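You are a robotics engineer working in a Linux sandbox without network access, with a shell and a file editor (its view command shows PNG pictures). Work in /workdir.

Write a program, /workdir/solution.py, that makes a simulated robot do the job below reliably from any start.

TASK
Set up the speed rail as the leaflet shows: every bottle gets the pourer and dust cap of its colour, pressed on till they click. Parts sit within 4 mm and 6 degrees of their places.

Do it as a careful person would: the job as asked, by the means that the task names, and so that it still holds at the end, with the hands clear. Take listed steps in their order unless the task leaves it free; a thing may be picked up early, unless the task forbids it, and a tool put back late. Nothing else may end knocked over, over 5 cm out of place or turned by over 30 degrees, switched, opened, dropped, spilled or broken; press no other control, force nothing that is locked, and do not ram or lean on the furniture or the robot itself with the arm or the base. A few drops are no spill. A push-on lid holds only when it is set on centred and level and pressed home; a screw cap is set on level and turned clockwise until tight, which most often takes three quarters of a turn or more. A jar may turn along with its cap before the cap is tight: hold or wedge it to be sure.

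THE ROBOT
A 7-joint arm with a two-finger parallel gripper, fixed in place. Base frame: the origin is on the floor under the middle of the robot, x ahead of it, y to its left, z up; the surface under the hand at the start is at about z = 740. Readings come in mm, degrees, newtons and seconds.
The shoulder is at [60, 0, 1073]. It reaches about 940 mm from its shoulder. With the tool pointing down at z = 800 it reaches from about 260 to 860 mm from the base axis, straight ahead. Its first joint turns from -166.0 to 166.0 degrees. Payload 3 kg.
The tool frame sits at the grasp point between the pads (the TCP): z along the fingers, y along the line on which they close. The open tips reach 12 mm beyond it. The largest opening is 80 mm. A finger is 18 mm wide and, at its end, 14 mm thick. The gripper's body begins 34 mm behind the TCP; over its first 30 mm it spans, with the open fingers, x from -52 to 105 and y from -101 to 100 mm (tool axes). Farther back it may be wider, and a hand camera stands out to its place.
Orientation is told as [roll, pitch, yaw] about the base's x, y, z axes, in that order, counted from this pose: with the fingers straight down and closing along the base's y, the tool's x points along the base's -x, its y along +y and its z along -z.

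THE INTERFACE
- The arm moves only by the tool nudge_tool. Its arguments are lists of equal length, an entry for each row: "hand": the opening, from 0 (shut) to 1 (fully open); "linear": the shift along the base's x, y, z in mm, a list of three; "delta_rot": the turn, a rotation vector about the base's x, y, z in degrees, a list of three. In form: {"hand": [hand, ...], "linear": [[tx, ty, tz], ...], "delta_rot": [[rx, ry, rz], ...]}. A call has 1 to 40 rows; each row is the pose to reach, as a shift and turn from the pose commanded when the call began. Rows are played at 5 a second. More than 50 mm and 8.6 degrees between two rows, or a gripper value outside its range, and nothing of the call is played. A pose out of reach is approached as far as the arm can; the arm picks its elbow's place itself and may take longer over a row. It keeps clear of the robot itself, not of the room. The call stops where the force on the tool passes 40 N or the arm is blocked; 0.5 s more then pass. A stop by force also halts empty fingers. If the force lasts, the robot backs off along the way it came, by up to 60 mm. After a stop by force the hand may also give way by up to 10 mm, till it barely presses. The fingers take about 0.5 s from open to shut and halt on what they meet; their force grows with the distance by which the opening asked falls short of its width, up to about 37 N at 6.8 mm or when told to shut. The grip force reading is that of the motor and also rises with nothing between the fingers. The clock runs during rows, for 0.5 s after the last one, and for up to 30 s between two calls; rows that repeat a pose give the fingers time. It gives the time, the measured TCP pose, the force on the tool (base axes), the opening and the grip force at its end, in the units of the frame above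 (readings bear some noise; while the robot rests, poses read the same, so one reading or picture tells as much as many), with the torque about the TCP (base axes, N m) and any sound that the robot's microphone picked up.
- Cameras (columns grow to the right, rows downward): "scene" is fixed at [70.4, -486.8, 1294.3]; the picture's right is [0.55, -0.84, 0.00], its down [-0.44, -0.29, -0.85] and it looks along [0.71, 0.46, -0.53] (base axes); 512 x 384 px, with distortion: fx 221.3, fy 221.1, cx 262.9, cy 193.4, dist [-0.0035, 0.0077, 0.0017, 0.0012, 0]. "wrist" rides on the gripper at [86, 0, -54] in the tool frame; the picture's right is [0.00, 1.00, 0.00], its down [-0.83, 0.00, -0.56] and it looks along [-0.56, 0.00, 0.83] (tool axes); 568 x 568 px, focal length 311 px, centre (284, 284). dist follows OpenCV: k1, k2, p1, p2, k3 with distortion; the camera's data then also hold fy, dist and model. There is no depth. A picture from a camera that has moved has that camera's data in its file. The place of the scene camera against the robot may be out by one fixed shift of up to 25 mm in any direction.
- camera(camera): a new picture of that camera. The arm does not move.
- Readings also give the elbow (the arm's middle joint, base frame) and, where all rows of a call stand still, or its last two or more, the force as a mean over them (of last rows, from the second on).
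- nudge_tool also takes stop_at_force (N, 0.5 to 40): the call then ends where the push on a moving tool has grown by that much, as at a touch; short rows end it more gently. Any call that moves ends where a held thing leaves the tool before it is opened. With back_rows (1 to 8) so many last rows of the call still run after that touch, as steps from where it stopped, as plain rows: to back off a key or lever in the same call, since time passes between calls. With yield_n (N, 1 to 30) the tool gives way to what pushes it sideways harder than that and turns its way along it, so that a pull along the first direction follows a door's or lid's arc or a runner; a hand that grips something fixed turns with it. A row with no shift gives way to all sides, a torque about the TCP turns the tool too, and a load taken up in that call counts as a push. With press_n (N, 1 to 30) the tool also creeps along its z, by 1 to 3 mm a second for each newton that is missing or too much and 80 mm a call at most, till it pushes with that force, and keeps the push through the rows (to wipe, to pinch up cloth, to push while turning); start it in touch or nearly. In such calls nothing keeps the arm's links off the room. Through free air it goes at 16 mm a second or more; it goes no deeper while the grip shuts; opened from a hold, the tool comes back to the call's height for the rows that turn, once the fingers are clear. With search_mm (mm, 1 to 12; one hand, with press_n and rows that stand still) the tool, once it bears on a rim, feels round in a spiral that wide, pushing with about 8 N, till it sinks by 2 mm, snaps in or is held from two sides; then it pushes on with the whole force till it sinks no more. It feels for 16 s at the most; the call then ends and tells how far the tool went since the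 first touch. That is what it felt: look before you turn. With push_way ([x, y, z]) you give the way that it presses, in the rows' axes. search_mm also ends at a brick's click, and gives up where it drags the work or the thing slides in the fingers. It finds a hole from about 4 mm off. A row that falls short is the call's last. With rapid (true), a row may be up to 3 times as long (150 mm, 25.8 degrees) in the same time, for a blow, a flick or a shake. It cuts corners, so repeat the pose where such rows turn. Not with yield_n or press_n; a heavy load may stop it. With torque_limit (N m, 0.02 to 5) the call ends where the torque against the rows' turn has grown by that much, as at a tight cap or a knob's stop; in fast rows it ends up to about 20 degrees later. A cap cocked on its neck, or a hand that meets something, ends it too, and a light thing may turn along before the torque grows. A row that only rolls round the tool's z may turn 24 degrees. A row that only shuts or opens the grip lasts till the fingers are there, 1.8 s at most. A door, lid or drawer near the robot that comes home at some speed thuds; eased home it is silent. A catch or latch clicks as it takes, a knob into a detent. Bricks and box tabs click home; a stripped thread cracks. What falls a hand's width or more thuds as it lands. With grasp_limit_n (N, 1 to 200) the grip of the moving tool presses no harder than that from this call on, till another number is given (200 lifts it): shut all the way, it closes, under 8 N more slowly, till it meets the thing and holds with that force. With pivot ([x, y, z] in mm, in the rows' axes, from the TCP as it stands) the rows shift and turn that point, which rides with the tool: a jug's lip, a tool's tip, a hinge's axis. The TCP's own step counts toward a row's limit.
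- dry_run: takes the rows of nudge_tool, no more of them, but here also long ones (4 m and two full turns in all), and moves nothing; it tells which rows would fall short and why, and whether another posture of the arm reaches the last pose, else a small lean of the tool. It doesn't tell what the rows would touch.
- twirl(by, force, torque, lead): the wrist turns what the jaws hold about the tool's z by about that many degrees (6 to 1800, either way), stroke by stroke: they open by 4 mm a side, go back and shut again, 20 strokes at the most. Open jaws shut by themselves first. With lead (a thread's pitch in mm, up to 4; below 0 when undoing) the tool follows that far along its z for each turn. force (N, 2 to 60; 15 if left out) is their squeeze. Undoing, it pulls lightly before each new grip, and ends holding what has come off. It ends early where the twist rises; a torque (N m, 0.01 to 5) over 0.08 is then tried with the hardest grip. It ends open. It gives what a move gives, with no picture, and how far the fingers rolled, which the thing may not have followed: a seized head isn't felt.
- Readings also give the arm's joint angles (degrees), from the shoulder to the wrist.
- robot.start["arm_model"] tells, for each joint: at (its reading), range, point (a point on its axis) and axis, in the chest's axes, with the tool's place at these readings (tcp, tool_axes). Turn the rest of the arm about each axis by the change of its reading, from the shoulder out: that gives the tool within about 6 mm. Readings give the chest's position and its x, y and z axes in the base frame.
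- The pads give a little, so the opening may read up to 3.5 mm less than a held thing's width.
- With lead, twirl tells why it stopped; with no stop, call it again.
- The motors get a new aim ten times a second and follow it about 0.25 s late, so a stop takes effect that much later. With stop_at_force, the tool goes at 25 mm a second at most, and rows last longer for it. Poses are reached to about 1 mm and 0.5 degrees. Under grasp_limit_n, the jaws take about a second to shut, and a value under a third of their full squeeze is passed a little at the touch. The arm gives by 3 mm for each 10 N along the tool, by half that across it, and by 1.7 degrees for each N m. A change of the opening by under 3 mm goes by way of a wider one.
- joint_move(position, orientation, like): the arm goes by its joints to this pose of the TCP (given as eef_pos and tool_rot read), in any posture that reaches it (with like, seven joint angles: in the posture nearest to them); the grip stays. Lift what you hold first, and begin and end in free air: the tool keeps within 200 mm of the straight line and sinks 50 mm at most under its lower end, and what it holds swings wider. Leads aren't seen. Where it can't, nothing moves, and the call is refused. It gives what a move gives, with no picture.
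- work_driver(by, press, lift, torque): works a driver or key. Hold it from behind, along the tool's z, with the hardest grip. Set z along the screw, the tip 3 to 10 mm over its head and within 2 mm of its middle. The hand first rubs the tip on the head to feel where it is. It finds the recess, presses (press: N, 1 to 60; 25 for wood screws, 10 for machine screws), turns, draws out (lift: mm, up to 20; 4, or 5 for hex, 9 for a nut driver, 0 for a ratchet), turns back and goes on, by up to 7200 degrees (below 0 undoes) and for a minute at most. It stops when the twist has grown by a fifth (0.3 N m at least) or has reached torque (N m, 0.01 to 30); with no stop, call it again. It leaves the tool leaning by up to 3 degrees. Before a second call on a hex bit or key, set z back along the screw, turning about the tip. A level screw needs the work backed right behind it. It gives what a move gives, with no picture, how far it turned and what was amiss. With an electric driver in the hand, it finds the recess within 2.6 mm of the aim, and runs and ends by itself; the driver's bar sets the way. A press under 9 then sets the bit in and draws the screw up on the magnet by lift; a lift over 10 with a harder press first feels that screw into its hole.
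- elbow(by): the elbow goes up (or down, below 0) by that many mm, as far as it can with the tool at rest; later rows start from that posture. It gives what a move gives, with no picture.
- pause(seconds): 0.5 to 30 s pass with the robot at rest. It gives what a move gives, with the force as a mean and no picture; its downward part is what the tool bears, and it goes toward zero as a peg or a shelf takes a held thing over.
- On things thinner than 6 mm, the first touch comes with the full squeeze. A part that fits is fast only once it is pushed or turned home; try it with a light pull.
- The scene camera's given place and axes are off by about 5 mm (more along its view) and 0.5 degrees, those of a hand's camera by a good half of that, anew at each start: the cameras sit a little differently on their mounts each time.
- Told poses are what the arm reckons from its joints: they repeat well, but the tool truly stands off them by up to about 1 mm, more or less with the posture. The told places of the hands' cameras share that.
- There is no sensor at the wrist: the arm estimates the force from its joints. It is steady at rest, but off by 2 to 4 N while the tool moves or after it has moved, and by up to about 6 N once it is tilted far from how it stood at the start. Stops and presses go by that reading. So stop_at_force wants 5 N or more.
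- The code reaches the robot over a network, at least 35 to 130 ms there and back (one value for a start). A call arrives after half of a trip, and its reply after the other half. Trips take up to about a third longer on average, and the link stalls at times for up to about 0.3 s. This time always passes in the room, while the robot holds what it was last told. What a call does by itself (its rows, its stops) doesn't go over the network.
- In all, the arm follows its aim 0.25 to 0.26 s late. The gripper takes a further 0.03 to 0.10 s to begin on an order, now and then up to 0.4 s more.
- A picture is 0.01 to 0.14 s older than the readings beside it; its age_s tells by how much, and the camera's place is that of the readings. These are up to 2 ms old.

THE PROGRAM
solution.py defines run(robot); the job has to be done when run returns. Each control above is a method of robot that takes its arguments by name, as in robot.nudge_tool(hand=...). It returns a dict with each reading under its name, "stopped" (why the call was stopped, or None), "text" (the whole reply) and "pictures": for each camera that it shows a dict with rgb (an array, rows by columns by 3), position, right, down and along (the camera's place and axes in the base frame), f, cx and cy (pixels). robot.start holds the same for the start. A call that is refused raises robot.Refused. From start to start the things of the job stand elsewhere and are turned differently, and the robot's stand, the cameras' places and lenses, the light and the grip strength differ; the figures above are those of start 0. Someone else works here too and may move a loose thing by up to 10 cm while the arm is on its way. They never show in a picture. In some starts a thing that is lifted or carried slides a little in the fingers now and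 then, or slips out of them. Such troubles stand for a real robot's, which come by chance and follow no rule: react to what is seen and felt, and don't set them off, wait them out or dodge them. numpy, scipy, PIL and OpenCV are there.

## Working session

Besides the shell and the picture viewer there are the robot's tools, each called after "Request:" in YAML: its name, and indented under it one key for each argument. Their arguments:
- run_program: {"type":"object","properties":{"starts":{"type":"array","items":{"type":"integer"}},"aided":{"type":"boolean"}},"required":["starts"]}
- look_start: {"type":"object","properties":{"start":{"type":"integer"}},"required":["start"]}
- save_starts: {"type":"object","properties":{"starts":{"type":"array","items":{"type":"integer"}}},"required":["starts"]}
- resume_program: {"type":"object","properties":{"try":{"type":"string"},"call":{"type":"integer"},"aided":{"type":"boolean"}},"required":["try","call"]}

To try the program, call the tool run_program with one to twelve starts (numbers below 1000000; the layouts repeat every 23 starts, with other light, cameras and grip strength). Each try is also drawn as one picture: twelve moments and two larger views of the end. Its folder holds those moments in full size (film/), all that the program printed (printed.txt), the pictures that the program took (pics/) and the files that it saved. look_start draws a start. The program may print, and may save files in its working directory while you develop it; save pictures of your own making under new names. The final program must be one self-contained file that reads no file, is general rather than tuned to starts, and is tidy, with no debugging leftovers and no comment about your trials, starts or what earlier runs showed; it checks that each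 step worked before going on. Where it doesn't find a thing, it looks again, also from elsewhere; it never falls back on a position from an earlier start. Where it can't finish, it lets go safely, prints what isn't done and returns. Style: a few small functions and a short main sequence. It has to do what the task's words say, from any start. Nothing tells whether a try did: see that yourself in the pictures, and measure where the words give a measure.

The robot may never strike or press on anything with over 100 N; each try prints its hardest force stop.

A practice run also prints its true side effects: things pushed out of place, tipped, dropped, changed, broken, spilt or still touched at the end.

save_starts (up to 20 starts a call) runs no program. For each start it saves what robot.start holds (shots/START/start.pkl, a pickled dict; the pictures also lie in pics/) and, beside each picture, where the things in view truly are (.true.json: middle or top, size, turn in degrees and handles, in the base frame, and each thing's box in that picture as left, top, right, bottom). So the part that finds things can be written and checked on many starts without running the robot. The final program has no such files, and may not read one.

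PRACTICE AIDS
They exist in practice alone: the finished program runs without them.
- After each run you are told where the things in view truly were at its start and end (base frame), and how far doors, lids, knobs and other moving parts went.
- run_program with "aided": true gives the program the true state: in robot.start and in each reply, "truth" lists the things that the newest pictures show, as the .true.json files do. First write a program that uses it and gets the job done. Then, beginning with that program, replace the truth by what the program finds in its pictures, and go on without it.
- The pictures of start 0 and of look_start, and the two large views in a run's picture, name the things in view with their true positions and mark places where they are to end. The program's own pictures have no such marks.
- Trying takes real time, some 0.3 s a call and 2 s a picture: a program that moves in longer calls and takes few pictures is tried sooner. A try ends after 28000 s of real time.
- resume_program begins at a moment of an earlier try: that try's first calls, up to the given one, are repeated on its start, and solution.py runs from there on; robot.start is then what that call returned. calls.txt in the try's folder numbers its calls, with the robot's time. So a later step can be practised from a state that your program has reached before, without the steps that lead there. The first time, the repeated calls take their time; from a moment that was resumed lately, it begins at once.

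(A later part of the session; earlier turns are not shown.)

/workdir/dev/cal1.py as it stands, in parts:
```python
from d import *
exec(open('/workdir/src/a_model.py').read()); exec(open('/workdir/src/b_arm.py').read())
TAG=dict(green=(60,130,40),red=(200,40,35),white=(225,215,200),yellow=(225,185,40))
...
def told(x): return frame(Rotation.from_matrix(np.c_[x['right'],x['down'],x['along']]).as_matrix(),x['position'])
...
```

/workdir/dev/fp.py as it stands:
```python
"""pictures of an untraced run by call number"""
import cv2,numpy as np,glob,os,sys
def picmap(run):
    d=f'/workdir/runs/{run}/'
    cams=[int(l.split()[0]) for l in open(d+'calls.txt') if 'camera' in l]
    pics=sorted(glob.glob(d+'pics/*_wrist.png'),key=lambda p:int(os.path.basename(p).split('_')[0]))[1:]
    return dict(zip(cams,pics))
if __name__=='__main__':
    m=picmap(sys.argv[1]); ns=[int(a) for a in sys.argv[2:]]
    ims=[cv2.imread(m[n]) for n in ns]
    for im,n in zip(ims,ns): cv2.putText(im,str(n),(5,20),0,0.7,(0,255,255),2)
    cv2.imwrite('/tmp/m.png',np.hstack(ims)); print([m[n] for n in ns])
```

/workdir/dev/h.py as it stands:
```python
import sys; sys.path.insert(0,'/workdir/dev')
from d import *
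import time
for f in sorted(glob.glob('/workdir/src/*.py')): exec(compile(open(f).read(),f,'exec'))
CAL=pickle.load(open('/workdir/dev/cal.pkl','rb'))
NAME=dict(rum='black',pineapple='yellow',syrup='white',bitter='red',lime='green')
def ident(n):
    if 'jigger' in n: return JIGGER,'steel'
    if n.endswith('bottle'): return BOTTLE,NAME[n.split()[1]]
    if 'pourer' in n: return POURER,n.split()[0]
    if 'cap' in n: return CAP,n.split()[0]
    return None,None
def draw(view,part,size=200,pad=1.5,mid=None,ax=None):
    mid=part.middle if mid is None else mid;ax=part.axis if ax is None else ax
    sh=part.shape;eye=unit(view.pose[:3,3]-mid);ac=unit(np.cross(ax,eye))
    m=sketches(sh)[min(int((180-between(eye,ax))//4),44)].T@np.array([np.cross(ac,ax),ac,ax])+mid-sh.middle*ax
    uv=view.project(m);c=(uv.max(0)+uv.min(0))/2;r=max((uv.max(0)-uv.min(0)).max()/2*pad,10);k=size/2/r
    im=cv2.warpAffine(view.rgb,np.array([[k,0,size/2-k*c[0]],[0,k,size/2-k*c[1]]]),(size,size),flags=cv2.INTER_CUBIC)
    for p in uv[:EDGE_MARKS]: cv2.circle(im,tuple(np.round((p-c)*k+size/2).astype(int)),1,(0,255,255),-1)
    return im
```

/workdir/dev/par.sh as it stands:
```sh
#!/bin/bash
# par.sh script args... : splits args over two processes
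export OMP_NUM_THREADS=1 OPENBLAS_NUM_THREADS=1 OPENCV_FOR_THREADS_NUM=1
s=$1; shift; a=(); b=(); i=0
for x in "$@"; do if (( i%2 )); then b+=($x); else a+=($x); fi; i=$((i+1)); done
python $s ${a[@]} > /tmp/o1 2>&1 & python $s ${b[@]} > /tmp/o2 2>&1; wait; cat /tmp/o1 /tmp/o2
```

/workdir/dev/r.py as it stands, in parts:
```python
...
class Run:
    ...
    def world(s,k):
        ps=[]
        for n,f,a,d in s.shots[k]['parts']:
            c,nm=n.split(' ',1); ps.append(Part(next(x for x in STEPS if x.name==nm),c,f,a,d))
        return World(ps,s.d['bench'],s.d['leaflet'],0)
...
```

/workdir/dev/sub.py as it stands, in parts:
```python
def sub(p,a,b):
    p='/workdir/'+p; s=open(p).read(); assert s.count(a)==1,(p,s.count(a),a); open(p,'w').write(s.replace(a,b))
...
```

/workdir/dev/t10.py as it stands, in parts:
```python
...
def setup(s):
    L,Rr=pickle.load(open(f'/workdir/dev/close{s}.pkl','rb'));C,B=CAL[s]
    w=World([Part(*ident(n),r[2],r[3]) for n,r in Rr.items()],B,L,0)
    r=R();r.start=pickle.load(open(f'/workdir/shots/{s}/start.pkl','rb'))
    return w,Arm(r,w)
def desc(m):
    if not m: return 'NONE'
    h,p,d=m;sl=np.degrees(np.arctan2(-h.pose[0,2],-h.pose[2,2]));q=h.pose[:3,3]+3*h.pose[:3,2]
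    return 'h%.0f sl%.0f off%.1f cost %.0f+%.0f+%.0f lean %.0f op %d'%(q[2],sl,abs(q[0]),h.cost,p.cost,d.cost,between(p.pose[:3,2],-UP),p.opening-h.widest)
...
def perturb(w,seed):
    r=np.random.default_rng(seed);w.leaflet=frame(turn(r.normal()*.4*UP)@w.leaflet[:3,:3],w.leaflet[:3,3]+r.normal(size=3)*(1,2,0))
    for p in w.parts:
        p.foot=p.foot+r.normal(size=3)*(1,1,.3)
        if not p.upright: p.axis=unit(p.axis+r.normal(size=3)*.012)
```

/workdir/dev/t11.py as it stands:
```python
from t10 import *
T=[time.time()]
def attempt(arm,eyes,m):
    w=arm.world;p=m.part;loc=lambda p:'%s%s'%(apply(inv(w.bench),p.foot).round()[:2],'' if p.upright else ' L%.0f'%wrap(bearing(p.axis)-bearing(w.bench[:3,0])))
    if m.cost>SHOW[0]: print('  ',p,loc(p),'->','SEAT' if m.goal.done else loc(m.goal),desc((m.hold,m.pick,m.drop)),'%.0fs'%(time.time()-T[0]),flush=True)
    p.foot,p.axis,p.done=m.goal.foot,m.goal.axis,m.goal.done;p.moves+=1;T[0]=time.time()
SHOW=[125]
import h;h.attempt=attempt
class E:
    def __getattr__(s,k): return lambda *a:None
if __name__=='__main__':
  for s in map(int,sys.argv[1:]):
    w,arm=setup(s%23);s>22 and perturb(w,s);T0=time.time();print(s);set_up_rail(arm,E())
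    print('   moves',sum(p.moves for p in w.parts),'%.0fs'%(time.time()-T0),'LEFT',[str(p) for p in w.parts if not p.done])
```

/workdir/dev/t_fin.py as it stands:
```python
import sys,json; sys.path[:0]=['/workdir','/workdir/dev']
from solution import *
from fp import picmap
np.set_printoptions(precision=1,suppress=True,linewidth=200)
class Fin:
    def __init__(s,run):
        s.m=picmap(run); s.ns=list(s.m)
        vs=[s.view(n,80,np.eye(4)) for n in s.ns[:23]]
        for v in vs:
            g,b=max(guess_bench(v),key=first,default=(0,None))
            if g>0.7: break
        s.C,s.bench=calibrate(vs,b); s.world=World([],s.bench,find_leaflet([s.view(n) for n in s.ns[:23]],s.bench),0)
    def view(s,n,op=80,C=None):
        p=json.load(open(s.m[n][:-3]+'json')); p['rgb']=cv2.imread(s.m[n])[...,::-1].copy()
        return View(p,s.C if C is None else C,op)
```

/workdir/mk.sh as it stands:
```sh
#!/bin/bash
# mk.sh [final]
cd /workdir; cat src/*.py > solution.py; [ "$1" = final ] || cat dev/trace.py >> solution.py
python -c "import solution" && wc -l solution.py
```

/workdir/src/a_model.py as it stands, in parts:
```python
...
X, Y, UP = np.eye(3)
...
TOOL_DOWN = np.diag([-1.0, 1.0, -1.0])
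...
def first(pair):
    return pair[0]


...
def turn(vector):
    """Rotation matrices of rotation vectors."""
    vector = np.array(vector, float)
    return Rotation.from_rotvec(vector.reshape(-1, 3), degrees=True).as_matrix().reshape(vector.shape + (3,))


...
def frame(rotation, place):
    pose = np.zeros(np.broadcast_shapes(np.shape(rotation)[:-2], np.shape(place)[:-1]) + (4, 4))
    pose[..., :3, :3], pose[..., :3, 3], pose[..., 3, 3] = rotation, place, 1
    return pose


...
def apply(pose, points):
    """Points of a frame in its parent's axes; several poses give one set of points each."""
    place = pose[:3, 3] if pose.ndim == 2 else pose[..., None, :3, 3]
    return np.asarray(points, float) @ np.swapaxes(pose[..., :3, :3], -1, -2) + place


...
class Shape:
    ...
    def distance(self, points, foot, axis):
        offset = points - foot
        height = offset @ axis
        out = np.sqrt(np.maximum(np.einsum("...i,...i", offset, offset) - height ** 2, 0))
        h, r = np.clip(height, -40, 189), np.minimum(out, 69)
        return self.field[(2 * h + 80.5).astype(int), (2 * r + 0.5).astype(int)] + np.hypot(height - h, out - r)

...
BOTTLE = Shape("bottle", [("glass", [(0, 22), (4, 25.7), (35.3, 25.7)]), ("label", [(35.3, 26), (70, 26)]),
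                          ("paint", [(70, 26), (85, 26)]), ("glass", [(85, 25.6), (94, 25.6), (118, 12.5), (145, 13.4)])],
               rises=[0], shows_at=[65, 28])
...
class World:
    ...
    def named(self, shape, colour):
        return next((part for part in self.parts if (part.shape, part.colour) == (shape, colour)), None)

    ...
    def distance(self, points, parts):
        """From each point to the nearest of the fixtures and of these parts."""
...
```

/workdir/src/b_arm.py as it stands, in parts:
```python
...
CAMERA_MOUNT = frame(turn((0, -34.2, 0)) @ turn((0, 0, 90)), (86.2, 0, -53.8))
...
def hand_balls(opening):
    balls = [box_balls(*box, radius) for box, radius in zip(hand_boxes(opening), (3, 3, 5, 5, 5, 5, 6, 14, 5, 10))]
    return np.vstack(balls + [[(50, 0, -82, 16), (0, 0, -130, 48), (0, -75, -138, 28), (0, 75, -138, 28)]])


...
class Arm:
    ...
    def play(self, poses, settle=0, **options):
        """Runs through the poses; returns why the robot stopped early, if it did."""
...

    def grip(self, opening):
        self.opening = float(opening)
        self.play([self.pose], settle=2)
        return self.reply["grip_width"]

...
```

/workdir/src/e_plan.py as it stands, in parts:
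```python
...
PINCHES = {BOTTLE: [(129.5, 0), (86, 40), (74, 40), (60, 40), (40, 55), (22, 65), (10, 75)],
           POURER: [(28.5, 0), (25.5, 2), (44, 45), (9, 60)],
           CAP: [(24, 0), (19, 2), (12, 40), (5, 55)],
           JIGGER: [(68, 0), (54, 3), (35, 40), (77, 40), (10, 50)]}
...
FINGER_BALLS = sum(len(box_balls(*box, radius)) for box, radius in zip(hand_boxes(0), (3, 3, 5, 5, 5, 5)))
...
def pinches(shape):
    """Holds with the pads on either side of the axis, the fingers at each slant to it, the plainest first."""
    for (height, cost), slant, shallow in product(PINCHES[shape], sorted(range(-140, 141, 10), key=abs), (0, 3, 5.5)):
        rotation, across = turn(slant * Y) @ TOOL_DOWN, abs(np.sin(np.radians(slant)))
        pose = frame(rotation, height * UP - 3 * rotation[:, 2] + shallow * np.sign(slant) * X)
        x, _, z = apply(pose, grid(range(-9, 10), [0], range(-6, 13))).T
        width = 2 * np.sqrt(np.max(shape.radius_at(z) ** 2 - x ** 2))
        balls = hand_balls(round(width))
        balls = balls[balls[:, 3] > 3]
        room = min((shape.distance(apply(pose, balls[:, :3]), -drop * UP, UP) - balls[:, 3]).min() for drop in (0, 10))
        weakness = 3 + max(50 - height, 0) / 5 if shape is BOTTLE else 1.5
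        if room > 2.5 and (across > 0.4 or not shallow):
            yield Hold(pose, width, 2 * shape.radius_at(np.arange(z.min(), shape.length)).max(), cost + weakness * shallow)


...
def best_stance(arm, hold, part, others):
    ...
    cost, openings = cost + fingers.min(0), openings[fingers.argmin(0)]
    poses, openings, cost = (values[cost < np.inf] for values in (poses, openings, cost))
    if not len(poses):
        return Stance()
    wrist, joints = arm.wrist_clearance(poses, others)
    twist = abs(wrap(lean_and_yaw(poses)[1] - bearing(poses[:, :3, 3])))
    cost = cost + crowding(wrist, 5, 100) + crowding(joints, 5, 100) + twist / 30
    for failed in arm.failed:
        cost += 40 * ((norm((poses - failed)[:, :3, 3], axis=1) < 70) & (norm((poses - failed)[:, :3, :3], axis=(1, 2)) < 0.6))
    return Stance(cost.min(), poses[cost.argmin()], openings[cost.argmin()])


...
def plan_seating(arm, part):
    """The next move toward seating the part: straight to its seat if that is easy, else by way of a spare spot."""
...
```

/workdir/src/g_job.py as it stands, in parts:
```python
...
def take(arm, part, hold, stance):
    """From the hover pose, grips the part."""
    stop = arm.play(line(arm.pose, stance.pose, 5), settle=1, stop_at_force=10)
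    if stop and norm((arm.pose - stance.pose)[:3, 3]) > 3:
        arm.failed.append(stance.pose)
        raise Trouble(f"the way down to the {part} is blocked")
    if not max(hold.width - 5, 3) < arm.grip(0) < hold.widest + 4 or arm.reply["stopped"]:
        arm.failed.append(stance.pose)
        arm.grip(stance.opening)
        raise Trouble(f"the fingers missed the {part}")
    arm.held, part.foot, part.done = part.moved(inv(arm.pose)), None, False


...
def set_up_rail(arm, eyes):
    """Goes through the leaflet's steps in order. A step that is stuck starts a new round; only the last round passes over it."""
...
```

Request:
run_program:
  starts: [460015,460016,460017,460018,460021,460009]
  aided: false

```text
start 460015: the program ran to its end; ended at 1479 s after 970 calls; force stops 0; side effects: none; picture: runs/031_start460015/film.png
truly, at the start (base frame, mm): small rum bottle middle [735.0, -394.0, 822.0], turned 20.0 degrees; small pineapple bottle middle [455.0, 227.0, 812.0], turned -26.0 degrees; small syrup bottle middle [560.0, -235.0, 822.0], turned 74.0 degrees; small bitter bottle middle [830.0, 272.0, 812.0], turned 107.0 degrees; small lime bottle middle [524.0, 329.0, 822.0], turned 168.0 degrees; short jigger middle [572.0, -163.0, 791.0], turned -87.0 degrees; black pourer middle [454.0, 83.0, 770.0], turned 57.0 degrees; black dust cap middle [467.0, 38.0, 758.0], turned -133.0 degrees; yellow pourer middle [617.0, 266.0, 780.0], turned 167.0 degrees; yellow dust cap middle [495.0, -376.0, 768.0], turned 15.0 degrees; white pourer middle [431.0, -271.0, 770.0], turned 12.0 degrees; white dust cap middle [450.0, -129.0, 758.0], turned -93.0 degrees; red pourer middle [483.0, -84.0, 770.0], turned 102.0 degrees; red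 dust cap middle [558.0, 44.0, 768.0], turned -18.0 degrees; green pourer middle [547.0, -24.0, 780.0], turned -16.0 degrees; green dust cap middle [550.0, -331.0, 768.0], turned -62.0 degrees
truly, at the end (base frame, mm): small rum bottle middle [663.0, 156.0, 830.0], turned -91.0 degrees; small pineapple bottle middle [665.0, 84.0, 830.0], turned -89.0 degrees; small syrup bottle middle [665.0, 12.0, 830.0], turned -88.0 degrees; small bitter bottle middle [664.0, -61.0, 830.0], turned -87.0 degrees; small lime bottle middle [664.0, -133.0, 830.0], turned -89.0 degrees; short jigger middle [664.0, -200.0, 799.0], turned -31.0 degrees; black pourer middle [663.0, 156.0, 912.0], turned 101.0 degrees; black dust cap middle [663.0, 156.0, 932.0], turned -120.0 degrees; yellow pourer middle [665.0, 84.0, 912.0], turned -121.0 degrees; yellow dust cap middle [665.0, 84.0, 932.0], turned 43.0 degrees; white pourer middle [665.0, 12.0, 912.0], turned -3.0 degrees; white dust cap middle [665.0, 12.0, 932.0], turned -73.0 degrees; red pourer middle [664.0, -61.0, 912.0], turned 49.0 degrees; red dust cap middle [664.0, -61.0, 932.0], turned 142.0 degrees; green pourer middle [664.0, -133.0, 912.0], turned -29.0 degrees; green dust cap middle [664.0, -133.0, 932.0], turned -40.0 degrees
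Trying again: the way down to the red dust cap is blocked.
Trying again: the way down to the red dust cap is blocked.
Trying again: the way down to the red dust cap is blocked.
Trying again: the way down to the red dust cap is blocked.
Trying again: the way down to the red dust cap is blocked.
Trying again: the way down to the red dust cap is blocked.
Trying again: the way down to the red dust cap is blocked.
Trying again: the way down to the red dust cap is blocked.
Trying again: the way down to the red dust cap is blocked.
Trying again: the way down to the red dust cap is blocked.
The speed rail is set up.

start 460016: the program ran to its end; ended at 1453 s after 998 calls; force stops 1, the hardest at 40 N; side effects: none; picture: runs/031_start460016/film.png
truly, at the start (base frame, mm): small rum bottle middle [732.0, 70.0, 812.0], turned -169.0 degrees; small pineapple bottle middle [489.0, 747.0, 822.0], turned 102.0 degrees; small syrup bottle middle [592.0, 106.0, 766.0], turned -41.0 degrees; small bitter bottle middle [589.0, 732.0, 812.0], turned -32.0 degrees; small lime bottle middle [428.0, 572.0, 822.0], turned -137.0 degrees; short jigger middle [677.0, 520.0, 791.0], turned -180.0 degrees; black pourer middle [523.0, 241.0, 757.0], turned 116.0 degrees; black dust cap middle [613.0, 366.0, 768.0], turned -141.0 degrees; yellow pourer middle [313.0, 625.0, 770.0], turned -49.0 degrees; yellow dust cap middle [722.0, 251.0, 768.0], turned -127.0 degrees; white pourer middle [380.0, 398.0, 770.0], turned 124.0 degrees; white dust cap middle [619.0, 321.0, 768.0], turned -71.0 degrees; red pourer middle [359.0, 690.0, 770.0], turned -55.0 degrees; red dust cap middle [584.0, 390.0, 768.0], turned -57.0 degrees; green pourer middle [629.0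, 579.0, 780.0], turned 159.0 degrees; green dust cap middle [559.0, 197.0, 758.0], turned -44.0 degrees
truly, at the end (base frame, mm): small rum bottle middle [538.0, 543.0, 830.0], turned -43.0 degrees; small pineapple bottle middle [588.0, 492.0, 830.0], turned -45.0 degrees; small syrup bottle middle [639.0, 442.0, 830.0], turned -46.0 degrees; small bitter bottle middle [689.0, 391.0, 830.0], turned -46.0 degrees; small lime bottle middle [742.0, 340.0, 830.0], turned -45.0 degrees; short jigger middle [787.0, 292.0, 799.0], turned 126.0 degrees; black pourer middle [538.0, 543.0, 912.0], turned -120.0 degrees; black dust cap middle [538.0, 543.0, 932.0], turned -151.0 degrees; yellow pourer middle [588.0, 492.0, 912.0], turned -114.0 degrees; yellow dust cap middle [588.0, 492.0, 932.0], turned -126.0 degrees; white pourer middle [639.0, 442.0, 912.0], turned 78.0 degrees; white dust cap middle [639.0, 442.0, 932.0], turned -96.0 degrees; red pourer middle [689.0, 391.0, 912.0], turned -118.0 degrees; red dust cap middle [689.0, 391.0, 932.0], turned -85.0 degrees; green pourer middle [742.0, 340.0, 912.0], turned 132.0 degrees; green dust cap middle [742.0, 340.0, 932.0], turned -49.0 degrees
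Trying again: the fingers missed the white bottle.
The speed rail is set up.

start 460017: the program ran to its end; ended at 1417 s after 960 calls; force stops 0; side effects: none; picture: runs/031_start460017/film.png
truly, at the start (base frame, mm): small rum bottle middle [723.0, -391.0, 822.0], turned 131.0 degrees; small pineapple bottle middle [580.0, 356.0, 822.0], turned -103.0 degrees; small syrup bottle middle [873.0, -351.0, 812.0], turned 41.0 degrees; small bitter bottle middle [706.0, 444.0, 766.0], turned 0.0 degrees; small lime bottle middle [859.0, 314.0, 812.0], turned 31.0 degrees; short jigger middle [493.0, -325.0, 760.0], turned -84.0 degrees; black pourer middle [517.0, 208.0, 770.0], turned 44.0 degrees; black dust cap middle [645.0, 143.0, 768.0], turned -10.0 degrees; yellow pourer middle [796.0, 168.0, 780.0], turned 165.0 degrees; yellow dust cap middle [511.0, -246.0, 758.0], turned 2.0 degrees; white pourer middle [509.0, -138.0, 770.0], turned 17.0 degrees; white dust cap middle [709.0, -322.0, 768.0], turned 7.0 degrees; red pourer middle [520.0, 38.0, 770.0], turned 172.0 degrees; red dust cap middle [791.0, -426.0, 758.0], turned 112.0 degrees; green pourer middle [849.0, 219.0, 770.0], turned 91.0 degrees; green dust cap middle [821.0, -129.0, 768.0], turned 47.0 degrees
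truly, at the end (base frame, mm): small rum bottle middle [714.0, 156.0, 830.0], turned -91.0 degrees; small pineapple bottle middle [714.0, 84.0, 830.0], turned -93.0 degrees; small syrup bottle middle [714.0, 11.0, 830.0], turned -92.0 degrees; small bitter bottle middle [714.0, -60.0, 830.0], turned -90.0 degrees; small lime bottle middle [714.0, -133.0, 830.0], turned -90.0 degrees; short jigger middle [714.0, -199.0, 799.0], turned 165.0 degrees; black pourer middle [714.0, 156.0, 912.0], turned 48.0 degrees; black dust cap middle [714.0, 156.0, 932.0], turned -13.0 degrees; yellow pourer middle [714.0, 84.0, 912.0], turned -157.0 degrees; yellow dust cap middle [714.0, 84.0, 932.0], turned 29.0 degrees; white pourer middle [714.0, 11.0, 912.0], turned 80.0 degrees; white dust cap middle [714.0, 11.0, 932.0], turned 31.0 degrees; red pourer middle [714.0, -60.0, 912.0], turned 125.0 degrees; red dust cap middle [714.0, -60.0, 932.0], turned 167.0 degrees; green pourer middle [714.0, -133.0, 912.0], turned 69.0 degrees; green dust cap middle [714.0, -133.0, 932.0], turned 29.0 degrees
The speed rail is set up.

start 460018: the program ran to its end; ended at 1399 s after 928 calls; force stops 0; side effects: none; picture: runs/031_start460018/film.png
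truly, at the start (base frame, mm): small rum bottle middle [892.0, 134.0, 766.0], turned -135.0 degrees; small pineapple bottle middle [327.0, 617.0, 822.0], turned -57.0 degrees; small syrup bottle middle [483.0, 371.0, 822.0], turned -123.0 degrees; small bitter bottle middle [311.0, 737.0, 822.0], turned 5.0 degrees; small lime bottle middle [485.0, 653.0, 822.0], turned -72.0 degrees; short jigger middle [747.0, 168.0, 791.0], turned 137.0 degrees; black pourer middle [403.0, 758.0, 780.0], turned 38.0 degrees; black dust cap middle [327.0, 380.0, 758.0], turned -51.0 degrees; yellow pourer middle [300.0, 433.0, 755.0], turned 45.0 degrees; yellow dust cap middle [552.0, 346.0, 768.0], turned -22.0 degrees; white pourer middle [730.0, 396.0, 780.0], turned 9.0 degrees; white dust cap middle [577.0, 192.0, 768.0], turned 145.0 degrees; red pourer middle [208.0, 580.0, 780.0], turned 34.0 degrees; red dust cap middle [577.0, 298.0, 768.0], turned 19.0 degrees; green pourer middle [255.0, 640.0, 780.0], turned -70.0 degrees; green dust cap middle [401.0, 340.0, 758.0], turned 36.0 degrees
truly, at the end (base frame, mm): small rum bottle middle [430.0, 578.0, 830.0], turned -45.0 degrees; small pineapple bottle middle [482.0, 528.0, 830.0], turned -48.0 degrees; small syrup bottle middle [532.0, 478.0, 830.0], turned -43.0 degrees; small bitter bottle middle [583.0, 426.0, 830.0], turned -45.0 degrees; small lime bottle middle [634.0, 375.0, 830.0], turned -45.0 degrees; short jigger middle [681.0, 328.0, 799.0], turned 117.0 degrees; black pourer middle [430.0, 578.0, 912.0], turned 16.0 degrees; black dust cap middle [430.0, 578.0, 932.0], turned -16.0 degrees; yellow pourer middle [482.0, 528.0, 912.0], turned 38.0 degrees; yellow dust cap middle [482.0, 528.0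, 932.0], turned -33.0 degrees; white pourer middle [532.0, 478.0, 912.0], turned -19.0 degrees; white dust cap middle [532.0, 478.0, 932.0], turned 157.0 degrees; red pourer middle [583.0, 426.0, 912.0], turned 25.0 degrees; red dust cap middle [583.0, 426.0, 932.0], turned 29.0 degrees; green pourer middle [634.0, 375.0, 912.0], turned -135.0 degrees; green dust cap middle [634.0, 375.0, 932.0], turned 15.0 degrees
The speed rail is set up.

start 460021: the program ran to its end; ended at 1373 s after 931 calls; force stops 0; side effects: none; picture: runs/031_start460021/film.png
truly, at the start (base frame, mm): small rum bottle middle [815.0, -310.0, 812.0], turned -148.0 degrees; small pineapple bottle middle [462.0, 143.0, 812.0], turned -152.0 degrees; small syrup bottle middle [396.0, -69.0, 766.0], turned -92.0 degrees; small bitter bottle middle [768.0, 327.0, 822.0], turned 136.0 degrees; small lime bottle middle [704.0, 459.0, 765.0], turned -6.0 degrees; short jigger middle [767.0, -157.0, 791.0], turned 13.0 degrees; black pourer middle [751.0, 104.0, 780.0], turned 64.0 degrees; black dust cap middle [594.0, -373.0, 768.0], turned -159.0 degrees; yellow pourer middle [566.0, 283.0, 780.0], turned 99.0 degrees; yellow dust cap middle [727.0, -227.0, 768.0], turned 114.0 degrees; white pourer middle [752.0, 31.0, 780.0], turned 82.0 degrees; white dust cap middle [481.0, -161.0, 758.0], turned -160.0 degrees; red pourer middle [465.0, 8.0, 770.0], turned -81.0 degrees; red dust cap middle [637.0, -354.0, 768.0], turned -155.0 degrees; green pourer middle [551.0, -150.0, 780.0], turned 50.0 degrees; green dust cap middle [592.0, 83.0, 768.0], turned 137.0 degrees
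truly, at the end (base frame, mm): small rum bottle middle [663.0, 154.0, 830.0], turned -89.0 degrees; small pineapple bottle middle [664.0, 82.0, 830.0], turned -91.0 degrees; small syrup bottle middle [665.0, 11.0, 830.0], turned -92.0 degrees; small bitter bottle middle [663.0, -60.0, 830.0], turned -90.0 degrees; small lime bottle middle [664.0, -133.0, 830.0], turned -91.0 degrees; short jigger middle [663.0, -199.0, 799.0], turned -58.0 degrees; black pourer middle [663.0, 154.0, 912.0], turned 58.0 degrees; black dust cap middle [663.0, 154.0, 932.0], turned -122.0 degrees; yellow pourer middle [664.0, 82.0, 912.0], turned 127.0 degrees; yellow dust cap middle [664.0, 82.0, 932.0], turned 102.0 degrees; white pourer middle [665.0, 11.0, 912.0], turned 126.0 degrees; white dust cap middle [665.0, 11.0, 932.0], turned -158.0 degrees; red pourer middle [663.0, -60.0, 912.0], turned -135.0 degrees; red dust cap middle [663.0, -60.0, 932.0], turned -133.0 degrees; green pourer middle [664.0, -133.0, 912.0], turned 4.0 degrees; green dust cap middle [664.0, -133.0, 932.0], turned 153.0 degrees
The speed rail is set up.

start 460009: the program ran to its end; ended at 1546 s after 1082 calls; force stops 0; side effects: none; picture: runs/031_start460009/film.png
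truly, at the start (base frame, mm): small rum bottle middle [930.0, 21.0, 765.0], turned -123.0 degrees; small pineapple bottle middle [439.0, 189.0, 765.0], turned -43.0 degrees; small syrup bottle middle [812.0, 194.0, 822.0], turned -36.0 degrees; small bitter bottle middle [271.0, 525.0, 822.0], turned -82.0 degrees; small lime bottle middle [492.0, 725.0, 812.0], turned 145.0 degrees; short jigger middle [732.0, 408.0, 791.0], turned -102.0 degrees; black pourer middle [602.0, 545.0, 780.0], turned 124.0 degrees; black dust cap middle [680.0, 33.0, 758.0], turned -176.0 degrees; yellow pourer middle [327.0, 669.0, 770.0], turned -53.0 degrees; yellow dust cap middle [738.0, 117.0, 768.0], turned -92.0 degrees; white pourer middle [663.0, 478.0, 780.0], turned 68.0 degrees; white dust cap middle [527.0, 307.0, 768.0], turned -131.0 degrees; red pourer middle [617.0, 247.0, 780.0], turned 77.0 degrees; red dust cap middle [892.0, 129.0, 768.0], turned -36.0 degrees; green pourer middle [311.0, 402.0, 770.0], turned -69.0 degrees; green dust cap middle [802.0, 304.0, 768.0], turned -99.0 degrees
truly, at the end (base frame, mm): small rum bottle middle [501.0, 509.0, 830.0], turned -45.0 degrees; small pineapple bottle middle [552.0, 458.0, 830.0], turned -46.0 degrees; small syrup bottle middle [603.0, 407.0, 830.0], turned -46.0 degrees; small bitter bottle middle [655.0, 356.0, 830.0], turned -43.0 degrees; small lime bottle middle [705.0, 304.0, 830.0], turned -46.0 degrees; short jigger middle [751.0, 258.0, 799.0], turned -133.0 degrees; black pourer middle [501.0, 509.0, 912.0], turned 117.0 degrees; black dust cap middle [501.0, 509.0, 932.0], turned -136.0 degrees; yellow pourer middle [552.0, 458.0, 912.0], turned -114.0 degrees; yellow dust cap middle [552.0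, 458.0, 932.0], turned -90.0 degrees; white pourer middle [603.0, 407.0, 912.0], turned -11.0 degrees; white dust cap middle [603.0, 407.0, 932.0], turned 97.0 degrees; red pourer middle [655.0, 356.0, 912.0], turned 50.0 degrees; red dust cap middle [655.0, 356.0, 932.0], turned 9.0 degrees; green pourer middle [705.0, 304.0, 912.0], turned -141.0 degrees; green dust cap middle [705.0, 304.0, 932.0], turned -97.0 degrees
Trying again: the black pourer slipped from the fingers.
The speed rail is set up.
```

```bash
cd /workdir; sed -n 790,925p runs/031_start460015/calls.txt | awk '{printf "%s:%.1f%s ", $1,$2-p,substr($4,1,1); p=$2} END {print ""}'
```

```text
790:1164.6d 791:6.1n 792:0.1c 793:3.6d 794:1.5n 795:6.1n 796:0.1c 797:2.6n 798:1.7n 799:3.6p 800:0.3d 801:4.7n 802:1.5n 803:0.1c 804:0.1d 805:4.3n 806:0.1c 807:0.1d 808:6.2n 809:0.0c 810:3.4d 811:1.3n 812:6.4n 813:0.0c 814:2.6n 815:1.7n 816:3.6p 817:0.3d 818:4.7n 819:1.4n 820:0.0c 821:0.1d 822:4.3n 823:0.1c 824:0.2d 825:6.1n 826:0.0c 827:3.2d 828:1.3n 829:6.4n 830:0.0c 831:2.6n 832:1.8n 833:3.6p 834:0.3d 835:4.7n 836:1.4n 837:0.0c 838:0.1d 839:4.3n 840:0.1c 841:0.2d 842:6.1n 843:0.1c 844:0.7d 845:1.6n 846:7.5n 847:0.0c 848:2.8n 849:1.4n 850:1.7n 851:0.0c 852:0.2d 853:5.0n 854:0.0c 855:4.1n 856:1.7n 857:1.8n 858:0.2d 859:3.6n 860:1.3n 861:0.0c 862:0.1d 863:2.4n 864:0.0c 865:0.1d 866:2.4n 867:0.1c 868:0.4d 869:3.7n 870:1.1e 871:0.0c 872:0.1d 873:1.7n 874:0.1c 875:0.1d 876:4.3n 877:0.0c 878:0.7d 879:7.4n 880:0.0c 881:0.1d 882:3.9n 883:0.1c 884:0.2d 885:6.1n 886:0.0c 887:4.3d 888:1.6n 889:3.9n 890:0.1c 891:2.6n 892:1.3n 893:1.7n 894:0.1c 895:0.2d 896:5.4n 897:5.3n 898:2.0e 899:0.1c 900:0.2d 901:1.1n 902:0.1c 903:3.7n 904:1.4n 905:1.7n 906:0.2d 907:2.0n 908:1.5n 909:0.0c 910:0.1d 911:1.8n 912:0.0c 913:0.1d 914:1.7n 915:0.1c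 916:0.7d 917:1.4n 918:1.7n 919:0.1c 920:2.8n 921:1.3n 922:1.7n 923:0.1c 924:0.2d 925:6.1n 
```

```bash
cd /workdir && python dev/fp.py 031_start460015 830 890 899; cat > /tmp/a.py <<'E'
import sys; sys.path.insert(0,'/workdir/dev')
from t_fin import *
F=Fin('031_start460015')
L=[l.split() for l in open('/workdir/runs/031_start460015/calls.txt')]
for i,l in enumerate(L):
    if l[3]=='pause' or int(l[0])==893:
        n=int(l[0])-3; t=F.view(n).told@inv(CAMERA_MOUNT); print(n,float(L[n][1])-float(L[n-1][1]),apply(inv(F.bench),t[:3,3]),t[:3,2]*100,t[:3,1]*100)
E
python /tmp/a.py
```

```text
['/workdir/runs/031_start460015/pics/886_wrist.png', '/workdir/runs/031_start460015/pics/948_wrist.png', '/workdir/runs/031_start460015/pics/957_wrist.png']
677 2.599999999999909 [-101.6   64.6  822.3] [   0.3    0.1 -100. ] [ -2.8 100.    0.1]
694 2.6000000000000227 [-102.1   63.7  822.4] [  -0.2    0.4 -100. ] [ -2.9 100.    0.4]
711 2.5 [-101.7   64.8  822.1] [   0.2    0.3 -100. ] [ 4.2 99.9  0.3]
728 2.5 [-102.2   63.7  822.1] [   0.    -0.1 -100. ] [ -2.6 100.   -0.1]
745 2.6000000000001364 [-101.6   63.9  822.1] [   0.1    0.3 -100. ] [ 3.2 99.9  0.3]
762 2.599999999999909 [-102.6   63.4  822.4] [   0.5    0.2 -100. ] [-3.5 99.9  0.2]
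779 2.6000000000001364 [-102.6   63.3  821.7] [   0.2    0.1 -100. ] [-3.9 99.9  0.1]
796 2.6000000000001364 [-101.8   63.9  822.3] [  -0.1    0.1 -100. ] [-6.  99.8  0.1]
813 2.599999999999909 [-102.1   63.4  822.3] [   0.4    0.1 -100. ] [ 5.4 99.9  0.1]
830 2.599999999999909 [-101.8   64.4  822. ] [   0.1    0.1 -100. ] [  3.1 100.    0.1]
890 2.599999999999909 [-103.3   65.4  823. ] [ 35.4   1.3 -93.5] [  7.8 -99.7   1.5]
```

View /tmp/m.png

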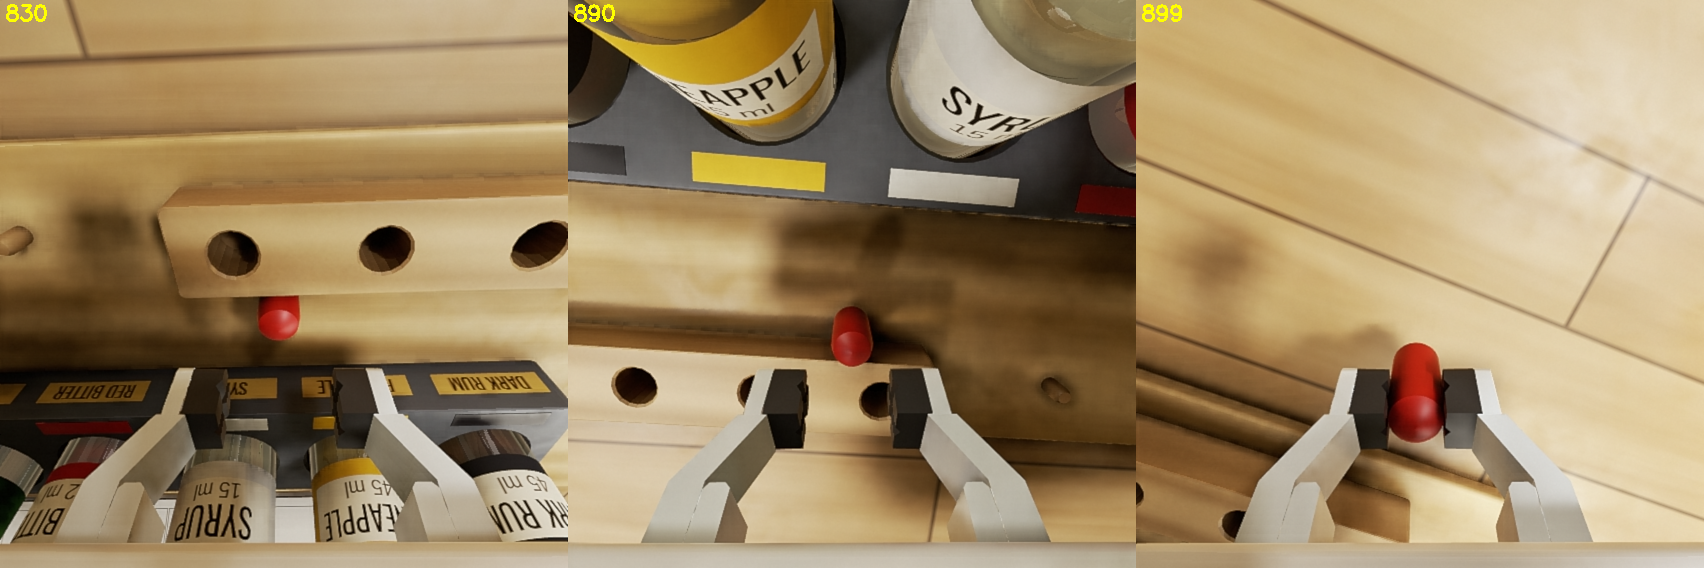

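```bash
cd /workdir && n=$(grep pause runs/031_start460016/calls.txt | head -1 | cut -d' ' -f1); sed -n $((n-34)),$((n+26))p runs/031_start460016/calls.txt | awk '{printf "%s:%.1f%s ", $1,$2-p,substr($4,1,1); p=$2} END {print ""}'; cat > /tmp/a.py <<E
import sys; sys.path.insert(0,'/workdir/dev')
from t_fin import *
F=Fin('031_start460016')
for n in F.ns:
    if $n-34<n<$n+26:
        t=F.view(n).told@inv(CAMERA_MOUNT); print(n,apply(inv(F.bench),t[:3,3]),t[:3,2]*100)
E
python /tmp/a.py
```

```text
306:422.7n 307:0.1c 308:0.8d 309:1.5n 310:1.8n 311:0.1c 312:2.9n 313:1.4n 314:1.8n 315:0.1c 316:0.3d 317:7.6n 318:0.1c 319:3.8n 320:1.2n 321:1.8n 322:0.4d 323:2.8n 324:1.4n 325:0.1c 326:0.2d 327:2.9n 328:0.1c 329:0.1d 330:2.9n 331:1.3e 332:0.1c 333:0.4d 334:1.4n 335:3.2n 336:2.8n 337:0.9n 338:1.4n 339:1.8n 340:3.6p 341:0.3d 342:3.4n 343:1.4n 344:0.2c 345:0.1d 346:4.0n 347:0.1c 348:0.2d 349:4.0n 350:0.1c 351:0.8d 352:2.8n 353:0.2c 354:0.2d 355:4.0n 356:0.1c 357:0.2d 358:4.8n 359:1.2e 360:0.1c 361:0.8d 362:3.2n 363:0.1c 364:0.2d 365:1.8n 366:0.1c 
307 [-321.4  575.5  970.7] [  -0.7   -1.6 -100. ]
311 [-321.   459.6  917.4] [  -0.    -0.3 -100. ]
315 [-320.8  459.6  917.6] [  -0.    -0.3 -100. ]
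318 [  4.   30.8 935.1] [  -0.1   -0.  -100. ]
325 [-73.5 -13.6 944.1] [  7.9  28.1 -95.6]
328 [-87.7  47.6 966. ] [ 47.2  32.7 -81.8]
332 [-52.9  99.4 944.9] [ 29.2  -2.5 -95.6]
344 [  5.1  31.  995.7] [   1.2   -1.4 -100. ]
347 [-45.6  40.3 987.6] [ 24.1  16.8 -95.6]
350 [  5.1  32.  996.3] [  -1.5    0.9 -100. ]
353 [ -68.8 -124.9  841. ] [-32.1   4.9 -94.6]
356 [-77.1  -2.5 873.3] [ 25.7  14.5 -95.6]
360 [-69.3 -28.6 871.8] [  -1.3    0.6 -100. ]
363 [ -40.9 -256.7  866.9] [  -1.5   -1.1 -100. ]
```

```bash
cd /workdir && python - <<'E'
import sys; sys.path.insert(0,'dev')
from sub import sub
sub('src/b_arm.py','''    def grip(self, opening):
        self.opening = float(opening)
        self.play([self.pose], settle=2)''','''    def grip(self, opening, **options):
        self.opening = float(opening)
        self.play([self.pose], settle=2, **options)''')
sub('src/g_job.py','''    if not max(hold.width - 5, 3) < arm.grip(0) < hold''','''    arm.grip(0, grasp_limit_n=7)  # a soft touch first, then the full squeeze
    if not max(hold.width - 5, 3) < arm.grip(0, grasp_limit_n=200) < hold''')
sub('src/e_plan.py','''    """Holds with the pads on either side of the axis, the fingers at each slant to it, the plainest first."""
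    for (height, cost), slant, shallow in product(PINCHES[shape], sorted(range(-140, 141, 10), key=abs), (0, 3, 5.5)):
        rotation, across = turn(slant * Y) @ TOOL_DOWN, abs(np.sin(np.radians(slant)))
        pose = frame(rotation, height * UP - 3 * rotation[:, 2] + shallow * np.sign(slant) * X)
''','''    """Holds with the pads on either side of the axis or a little off it, the fingers at each slant to it, the plainest first."""
    for (height, cost), slant, off in product(PINCHES[shape], sorted(range(-140, 141, 10), key=abs), (0, 3, -3, 5.5, -5.5)):
        shallow, sidelong = np.sign(off) * np.sin(np.radians(slant)) > 0.4, (slant, abs(off)) == (0, 3)
        if off and not (shallow or sidelong):
            continue
        rotation = turn(slant * Y) @ TOOL_DOWN
        pose = frame(rotation, height * UP - 3 * rotation[:, 2] + off * X)
''')
sub('src/e_plan.py','''        if room > 2.5 and (across > 0.4 or not shallow):''','''        if room > 2.5:''')
sub('src/e_plan.py','cost + weakness * shallow)','cost + weakness * abs(off))')
sub('src/e_plan.py','''        cost += 40 * ((norm((poses - failed)[:, :3, 3], axis=1) < 70) & (norm((poses - failed)[:, :3, :3], axis=(1, 2)) < 0.6))
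''','''        gap, alike = norm((poses - failed)[:, :3, 3], axis=1), norm((poses - failed)[:, :3, :3], axis=(1, 2)) < 0.6
        cost += alike * np.select([gap < 2.5, gap < 70], [100, 40])
''')
E
./mk.sh; cat dev/t10.py | head -40
```

```text
1671 solution.py
from h import *
class R: pass
def setup(s):
    L,Rr=pickle.load(open(f'/workdir/dev/close{s}.pkl','rb'));C,B=CAL[s]
    w=World([Part(*ident(n),r[2],r[3]) for n,r in Rr.items()],B,L,0)
    r=R();r.start=pickle.load(open(f'/workdir/shots/{s}/start.pkl','rb'))
    return w,Arm(r,w)
def desc(m):
    if not m: return 'NONE'
    h,p,d=m;sl=np.degrees(np.arctan2(-h.pose[0,2],-h.pose[2,2]));q=h.pose[:3,3]+3*h.pose[:3,2]
    return 'h%.0f sl%.0f off%.1f cost %.0f+%.0f+%.0f lean %.0f op %d'%(q[2],sl,abs(q[0]),h.cost,p.cost,d.cost,between(p.pose[:3,2],-UP),p.opening-h.widest)
if __name__=='__main__':
  for s in map(int,sys.argv[1:]):
    w,arm=setup(s);order=[BOTTLE,POURER,CAP,JIGGER]
    for p in w.parts:
        t0=time.time()
        fut=[w.seated(o) if order.index(o.shape)<=order.index(p.shape) else o for o in w.parts if o is not p]
        m=plan_move(arm,p,w.seated(p),fut,True)
        if not m or sum(x.cost for x in m)>25:
            print(s,p,apply(inv(w.bench),p.foot).round()[:2],'lying %.0f'%wrap(bearing(p.axis)-bearing(w.bench[:3,0])) if p.axis[2]<.9 else '','| later',desc(m),'| now',desc(plan_move(arm,p,w.seated(p),w.placed([p]),True)),'%.0fs'%(time.time()-t0),flush=True)
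def perturb(w,seed):
    r=np.random.default_rng(seed);w.leaflet=frame(turn(r.normal()*.4*UP)@w.leaflet[:3,:3],w.leaflet[:3,3]+r.normal(size=3)*(1,2,0))
    for p in w.parts:
        p.foot=p.foot+r.normal(size=3)*(1,1,.3)
        if not p.upright: p.axis=unit(p.axis+r.normal(size=3)*.012)
```

```bash
cd /workdir/dev && cat > t14.py <<'E'
# lists the planned grasps whose fingers come within 1.2 mm of a fixture
from t11 import *
import t11
def attempt2(arm,eyes,m):
    b=np.vstack([hand_balls(w)[:FINGER_BALLS] for w in (m.pick.opening,round(m.hold.width))])
    left=(arm.world.distance(apply(m.pick.pose,b[:,:3]),[])-b[:,3]).min()
    if left<1.2 or abs(m.hold.pose[0,3])==3: print(' |',m.part,'SEAT' if m.goal.done else 'aside',desc((m.hold,m.pick,m.drop)),'room %.1f'%left,end='')
    t11.attempt(arm,eyes,m)
h.attempt=attempt2; SHOW[0]=1e9
for s in map(int,sys.argv[1:]):
    w,arm=setup(s%23);s>22 and perturb(w,s);print(s,end='');set_up_rail(arm,E())
    print(' moves',sum(p.moves for p in w.parts),'LEFT',[str(p) for p in w.parts if not p.done],flush=True)
E
time ./par.sh t14.py $(seq 0 22) | sort -n
```

```text
0 moves 15 LEFT []
1 moves 22 LEFT []
2 moves 22 LEFT []
3 moves 22 LEFT []
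4 moves 17 LEFT []
5 moves 24 LEFT []
6 moves 21 LEFT []
7 moves 19 LEFT []
8 moves 20 LEFT []
9 | white dust cap aside h24 sl-0 off3.0 cost 4+12+4 lean 2 op 16 room 3.0 moves 22 LEFT []
10 moves 18 LEFT []
11 moves 22 LEFT []
12 moves 18 LEFT []
13 moves 26 LEFT []
14 moves 19 LEFT []
15 | red dust cap SEAT h24 sl-0 off3.0 cost 4+13+1 lean 0 op 16 room 2.1 moves 16 LEFT []
16 moves 19 LEFT []
17 | red bottle aside h60 sl-90 off0.0 cost 40+10+4 lean 1 op 16 room 18.3 moves 21 LEFT []
18 moves 20 LEFT []
19 moves 24 LEFT []
20 moves 18 LEFT []
21 | green bottle aside h60 sl-90 off0.0 cost 40+8+4 lean 0 op 16 room 16.1 moves 22 LEFT []
22 | green bottle aside h22 sl-100 off3.0 cost 91+140+17 lean 24 op 5 room -1.8 moves 20 LEFT []
real	7m17.312s
user	11m28.074s
sys	0m0.792s
```

```bash
cd /workdir/dev && cat > t15.py <<'E'
from t11 import *
for s in map(int,sys.argv[1:]):
    w,arm=setup(22);s>22 and perturb(w,s);p=w.named(BOTTLE,'green');m=plan_seating(arm,p)
    if not m: print(s,'NONE');continue
    rm=lambda o:(lambda b:(w.distance(apply(m.pick.pose,b[:,:3]),[])-b[:,3]).min().round(1))(hand_balls(o)[:FINGER_BALLS])
    print(s,m.part,desc((m.hold,m.pick,m.drop)),'open',rm(m.pick.opening),'shut',rm(round(m.hold.width)),flush=True)
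E
./par.sh t15.py 22 $(seq 100 110); grep -h "carry_out green bottle" ../runs/0*_start{22,91,45}/log.txt 2>/dev/null | cut -c1-150
```

```text
22 green bottle h22 sl-100 off3.0 cost 91+140+19 lean 24 op 5 open -1.8 shut 0.8
101 green bottle h22 sl-100 off3.0 cost 91+130+19 lean 24 op 5 open -1.2 shut 1.2
103 green bottle h10 sl-100 off0.0 cost 75+144+94 lean 23 op 16 open 1.1 shut 1.1
105 green bottle h10 sl-100 off0.0 cost 75+113+94 lean 16 op 16 open 3.0 shut 2.6
107 green bottle h10 sl-100 off0.0 cost 75+143+94 lean 24 op 16 open 1.2 shut 1.1
109 green bottle h22 sl-100 off3.0 cost 91+136+19 lean 24 op 5 open -1.4 shut 0.9
100 green bottle h10 sl-100 off0.0 cost 75+110+94 lean 16 op 16 open 3.4 shut 3.5
102 green bottle h10 sl-90 off0.0 cost 75+118+89 lean 15 op 16 open 2.9 shut 3.0
104 green bottle h22 sl-100 off0.0 cost 65+139+19 lean 23 op 5 open -1.5 shut 1.3
106 green bottle h10 sl-100 off0.0 cost 75+126+94 lean 24 op 16 open 2.3 shut 2.4
108 green bottle h10 sl-100 off0.0 cost 75+156+94 lean 24 op 16 open 1.4 shut 0.7
110 green bottle h10 sl-100 off0.0 cost 75+116+94 lean 16 op 16 open 2.0 shut 2.0
 242   326   49  carry_out green bottle -> [-273.7  327.5  766. ] tilt 90.0 h40 sl-110 off5.5 cost 48+59+16 lean 29 op 60
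 289   406   52  carry_out green bottle -> SEAT h86 sl-60 off0.0 cost 8+22+35 lean 31 op 68
 250   357   73  carry_out green bottle -> [-293.  -332.7  766. ] tilt 90.0 h22 sl-100 off0.0 cost 65+88+17 lean 24 op 57
 291   442   80  carry_out green bottle -> [-275.  400.  740.] tilt 0.0 h60 sl70 off0.0 cost 40+11+34 lean 20 op 68
 318   493   81  carry_out green bottle -> SEAT h130 sl-0 off0.0 cost 0+3+0 lean 0 op 43
```

```bash
cd /workdir && ./mk.sh final && cp solution.py dev/final_v3.py; python -c "print([n%23 for n in (690015,690009,690022,690003,690014,690016)])"
```

```text
1590 solution.py
[15, 9, 22, 3, 14, 16]
```

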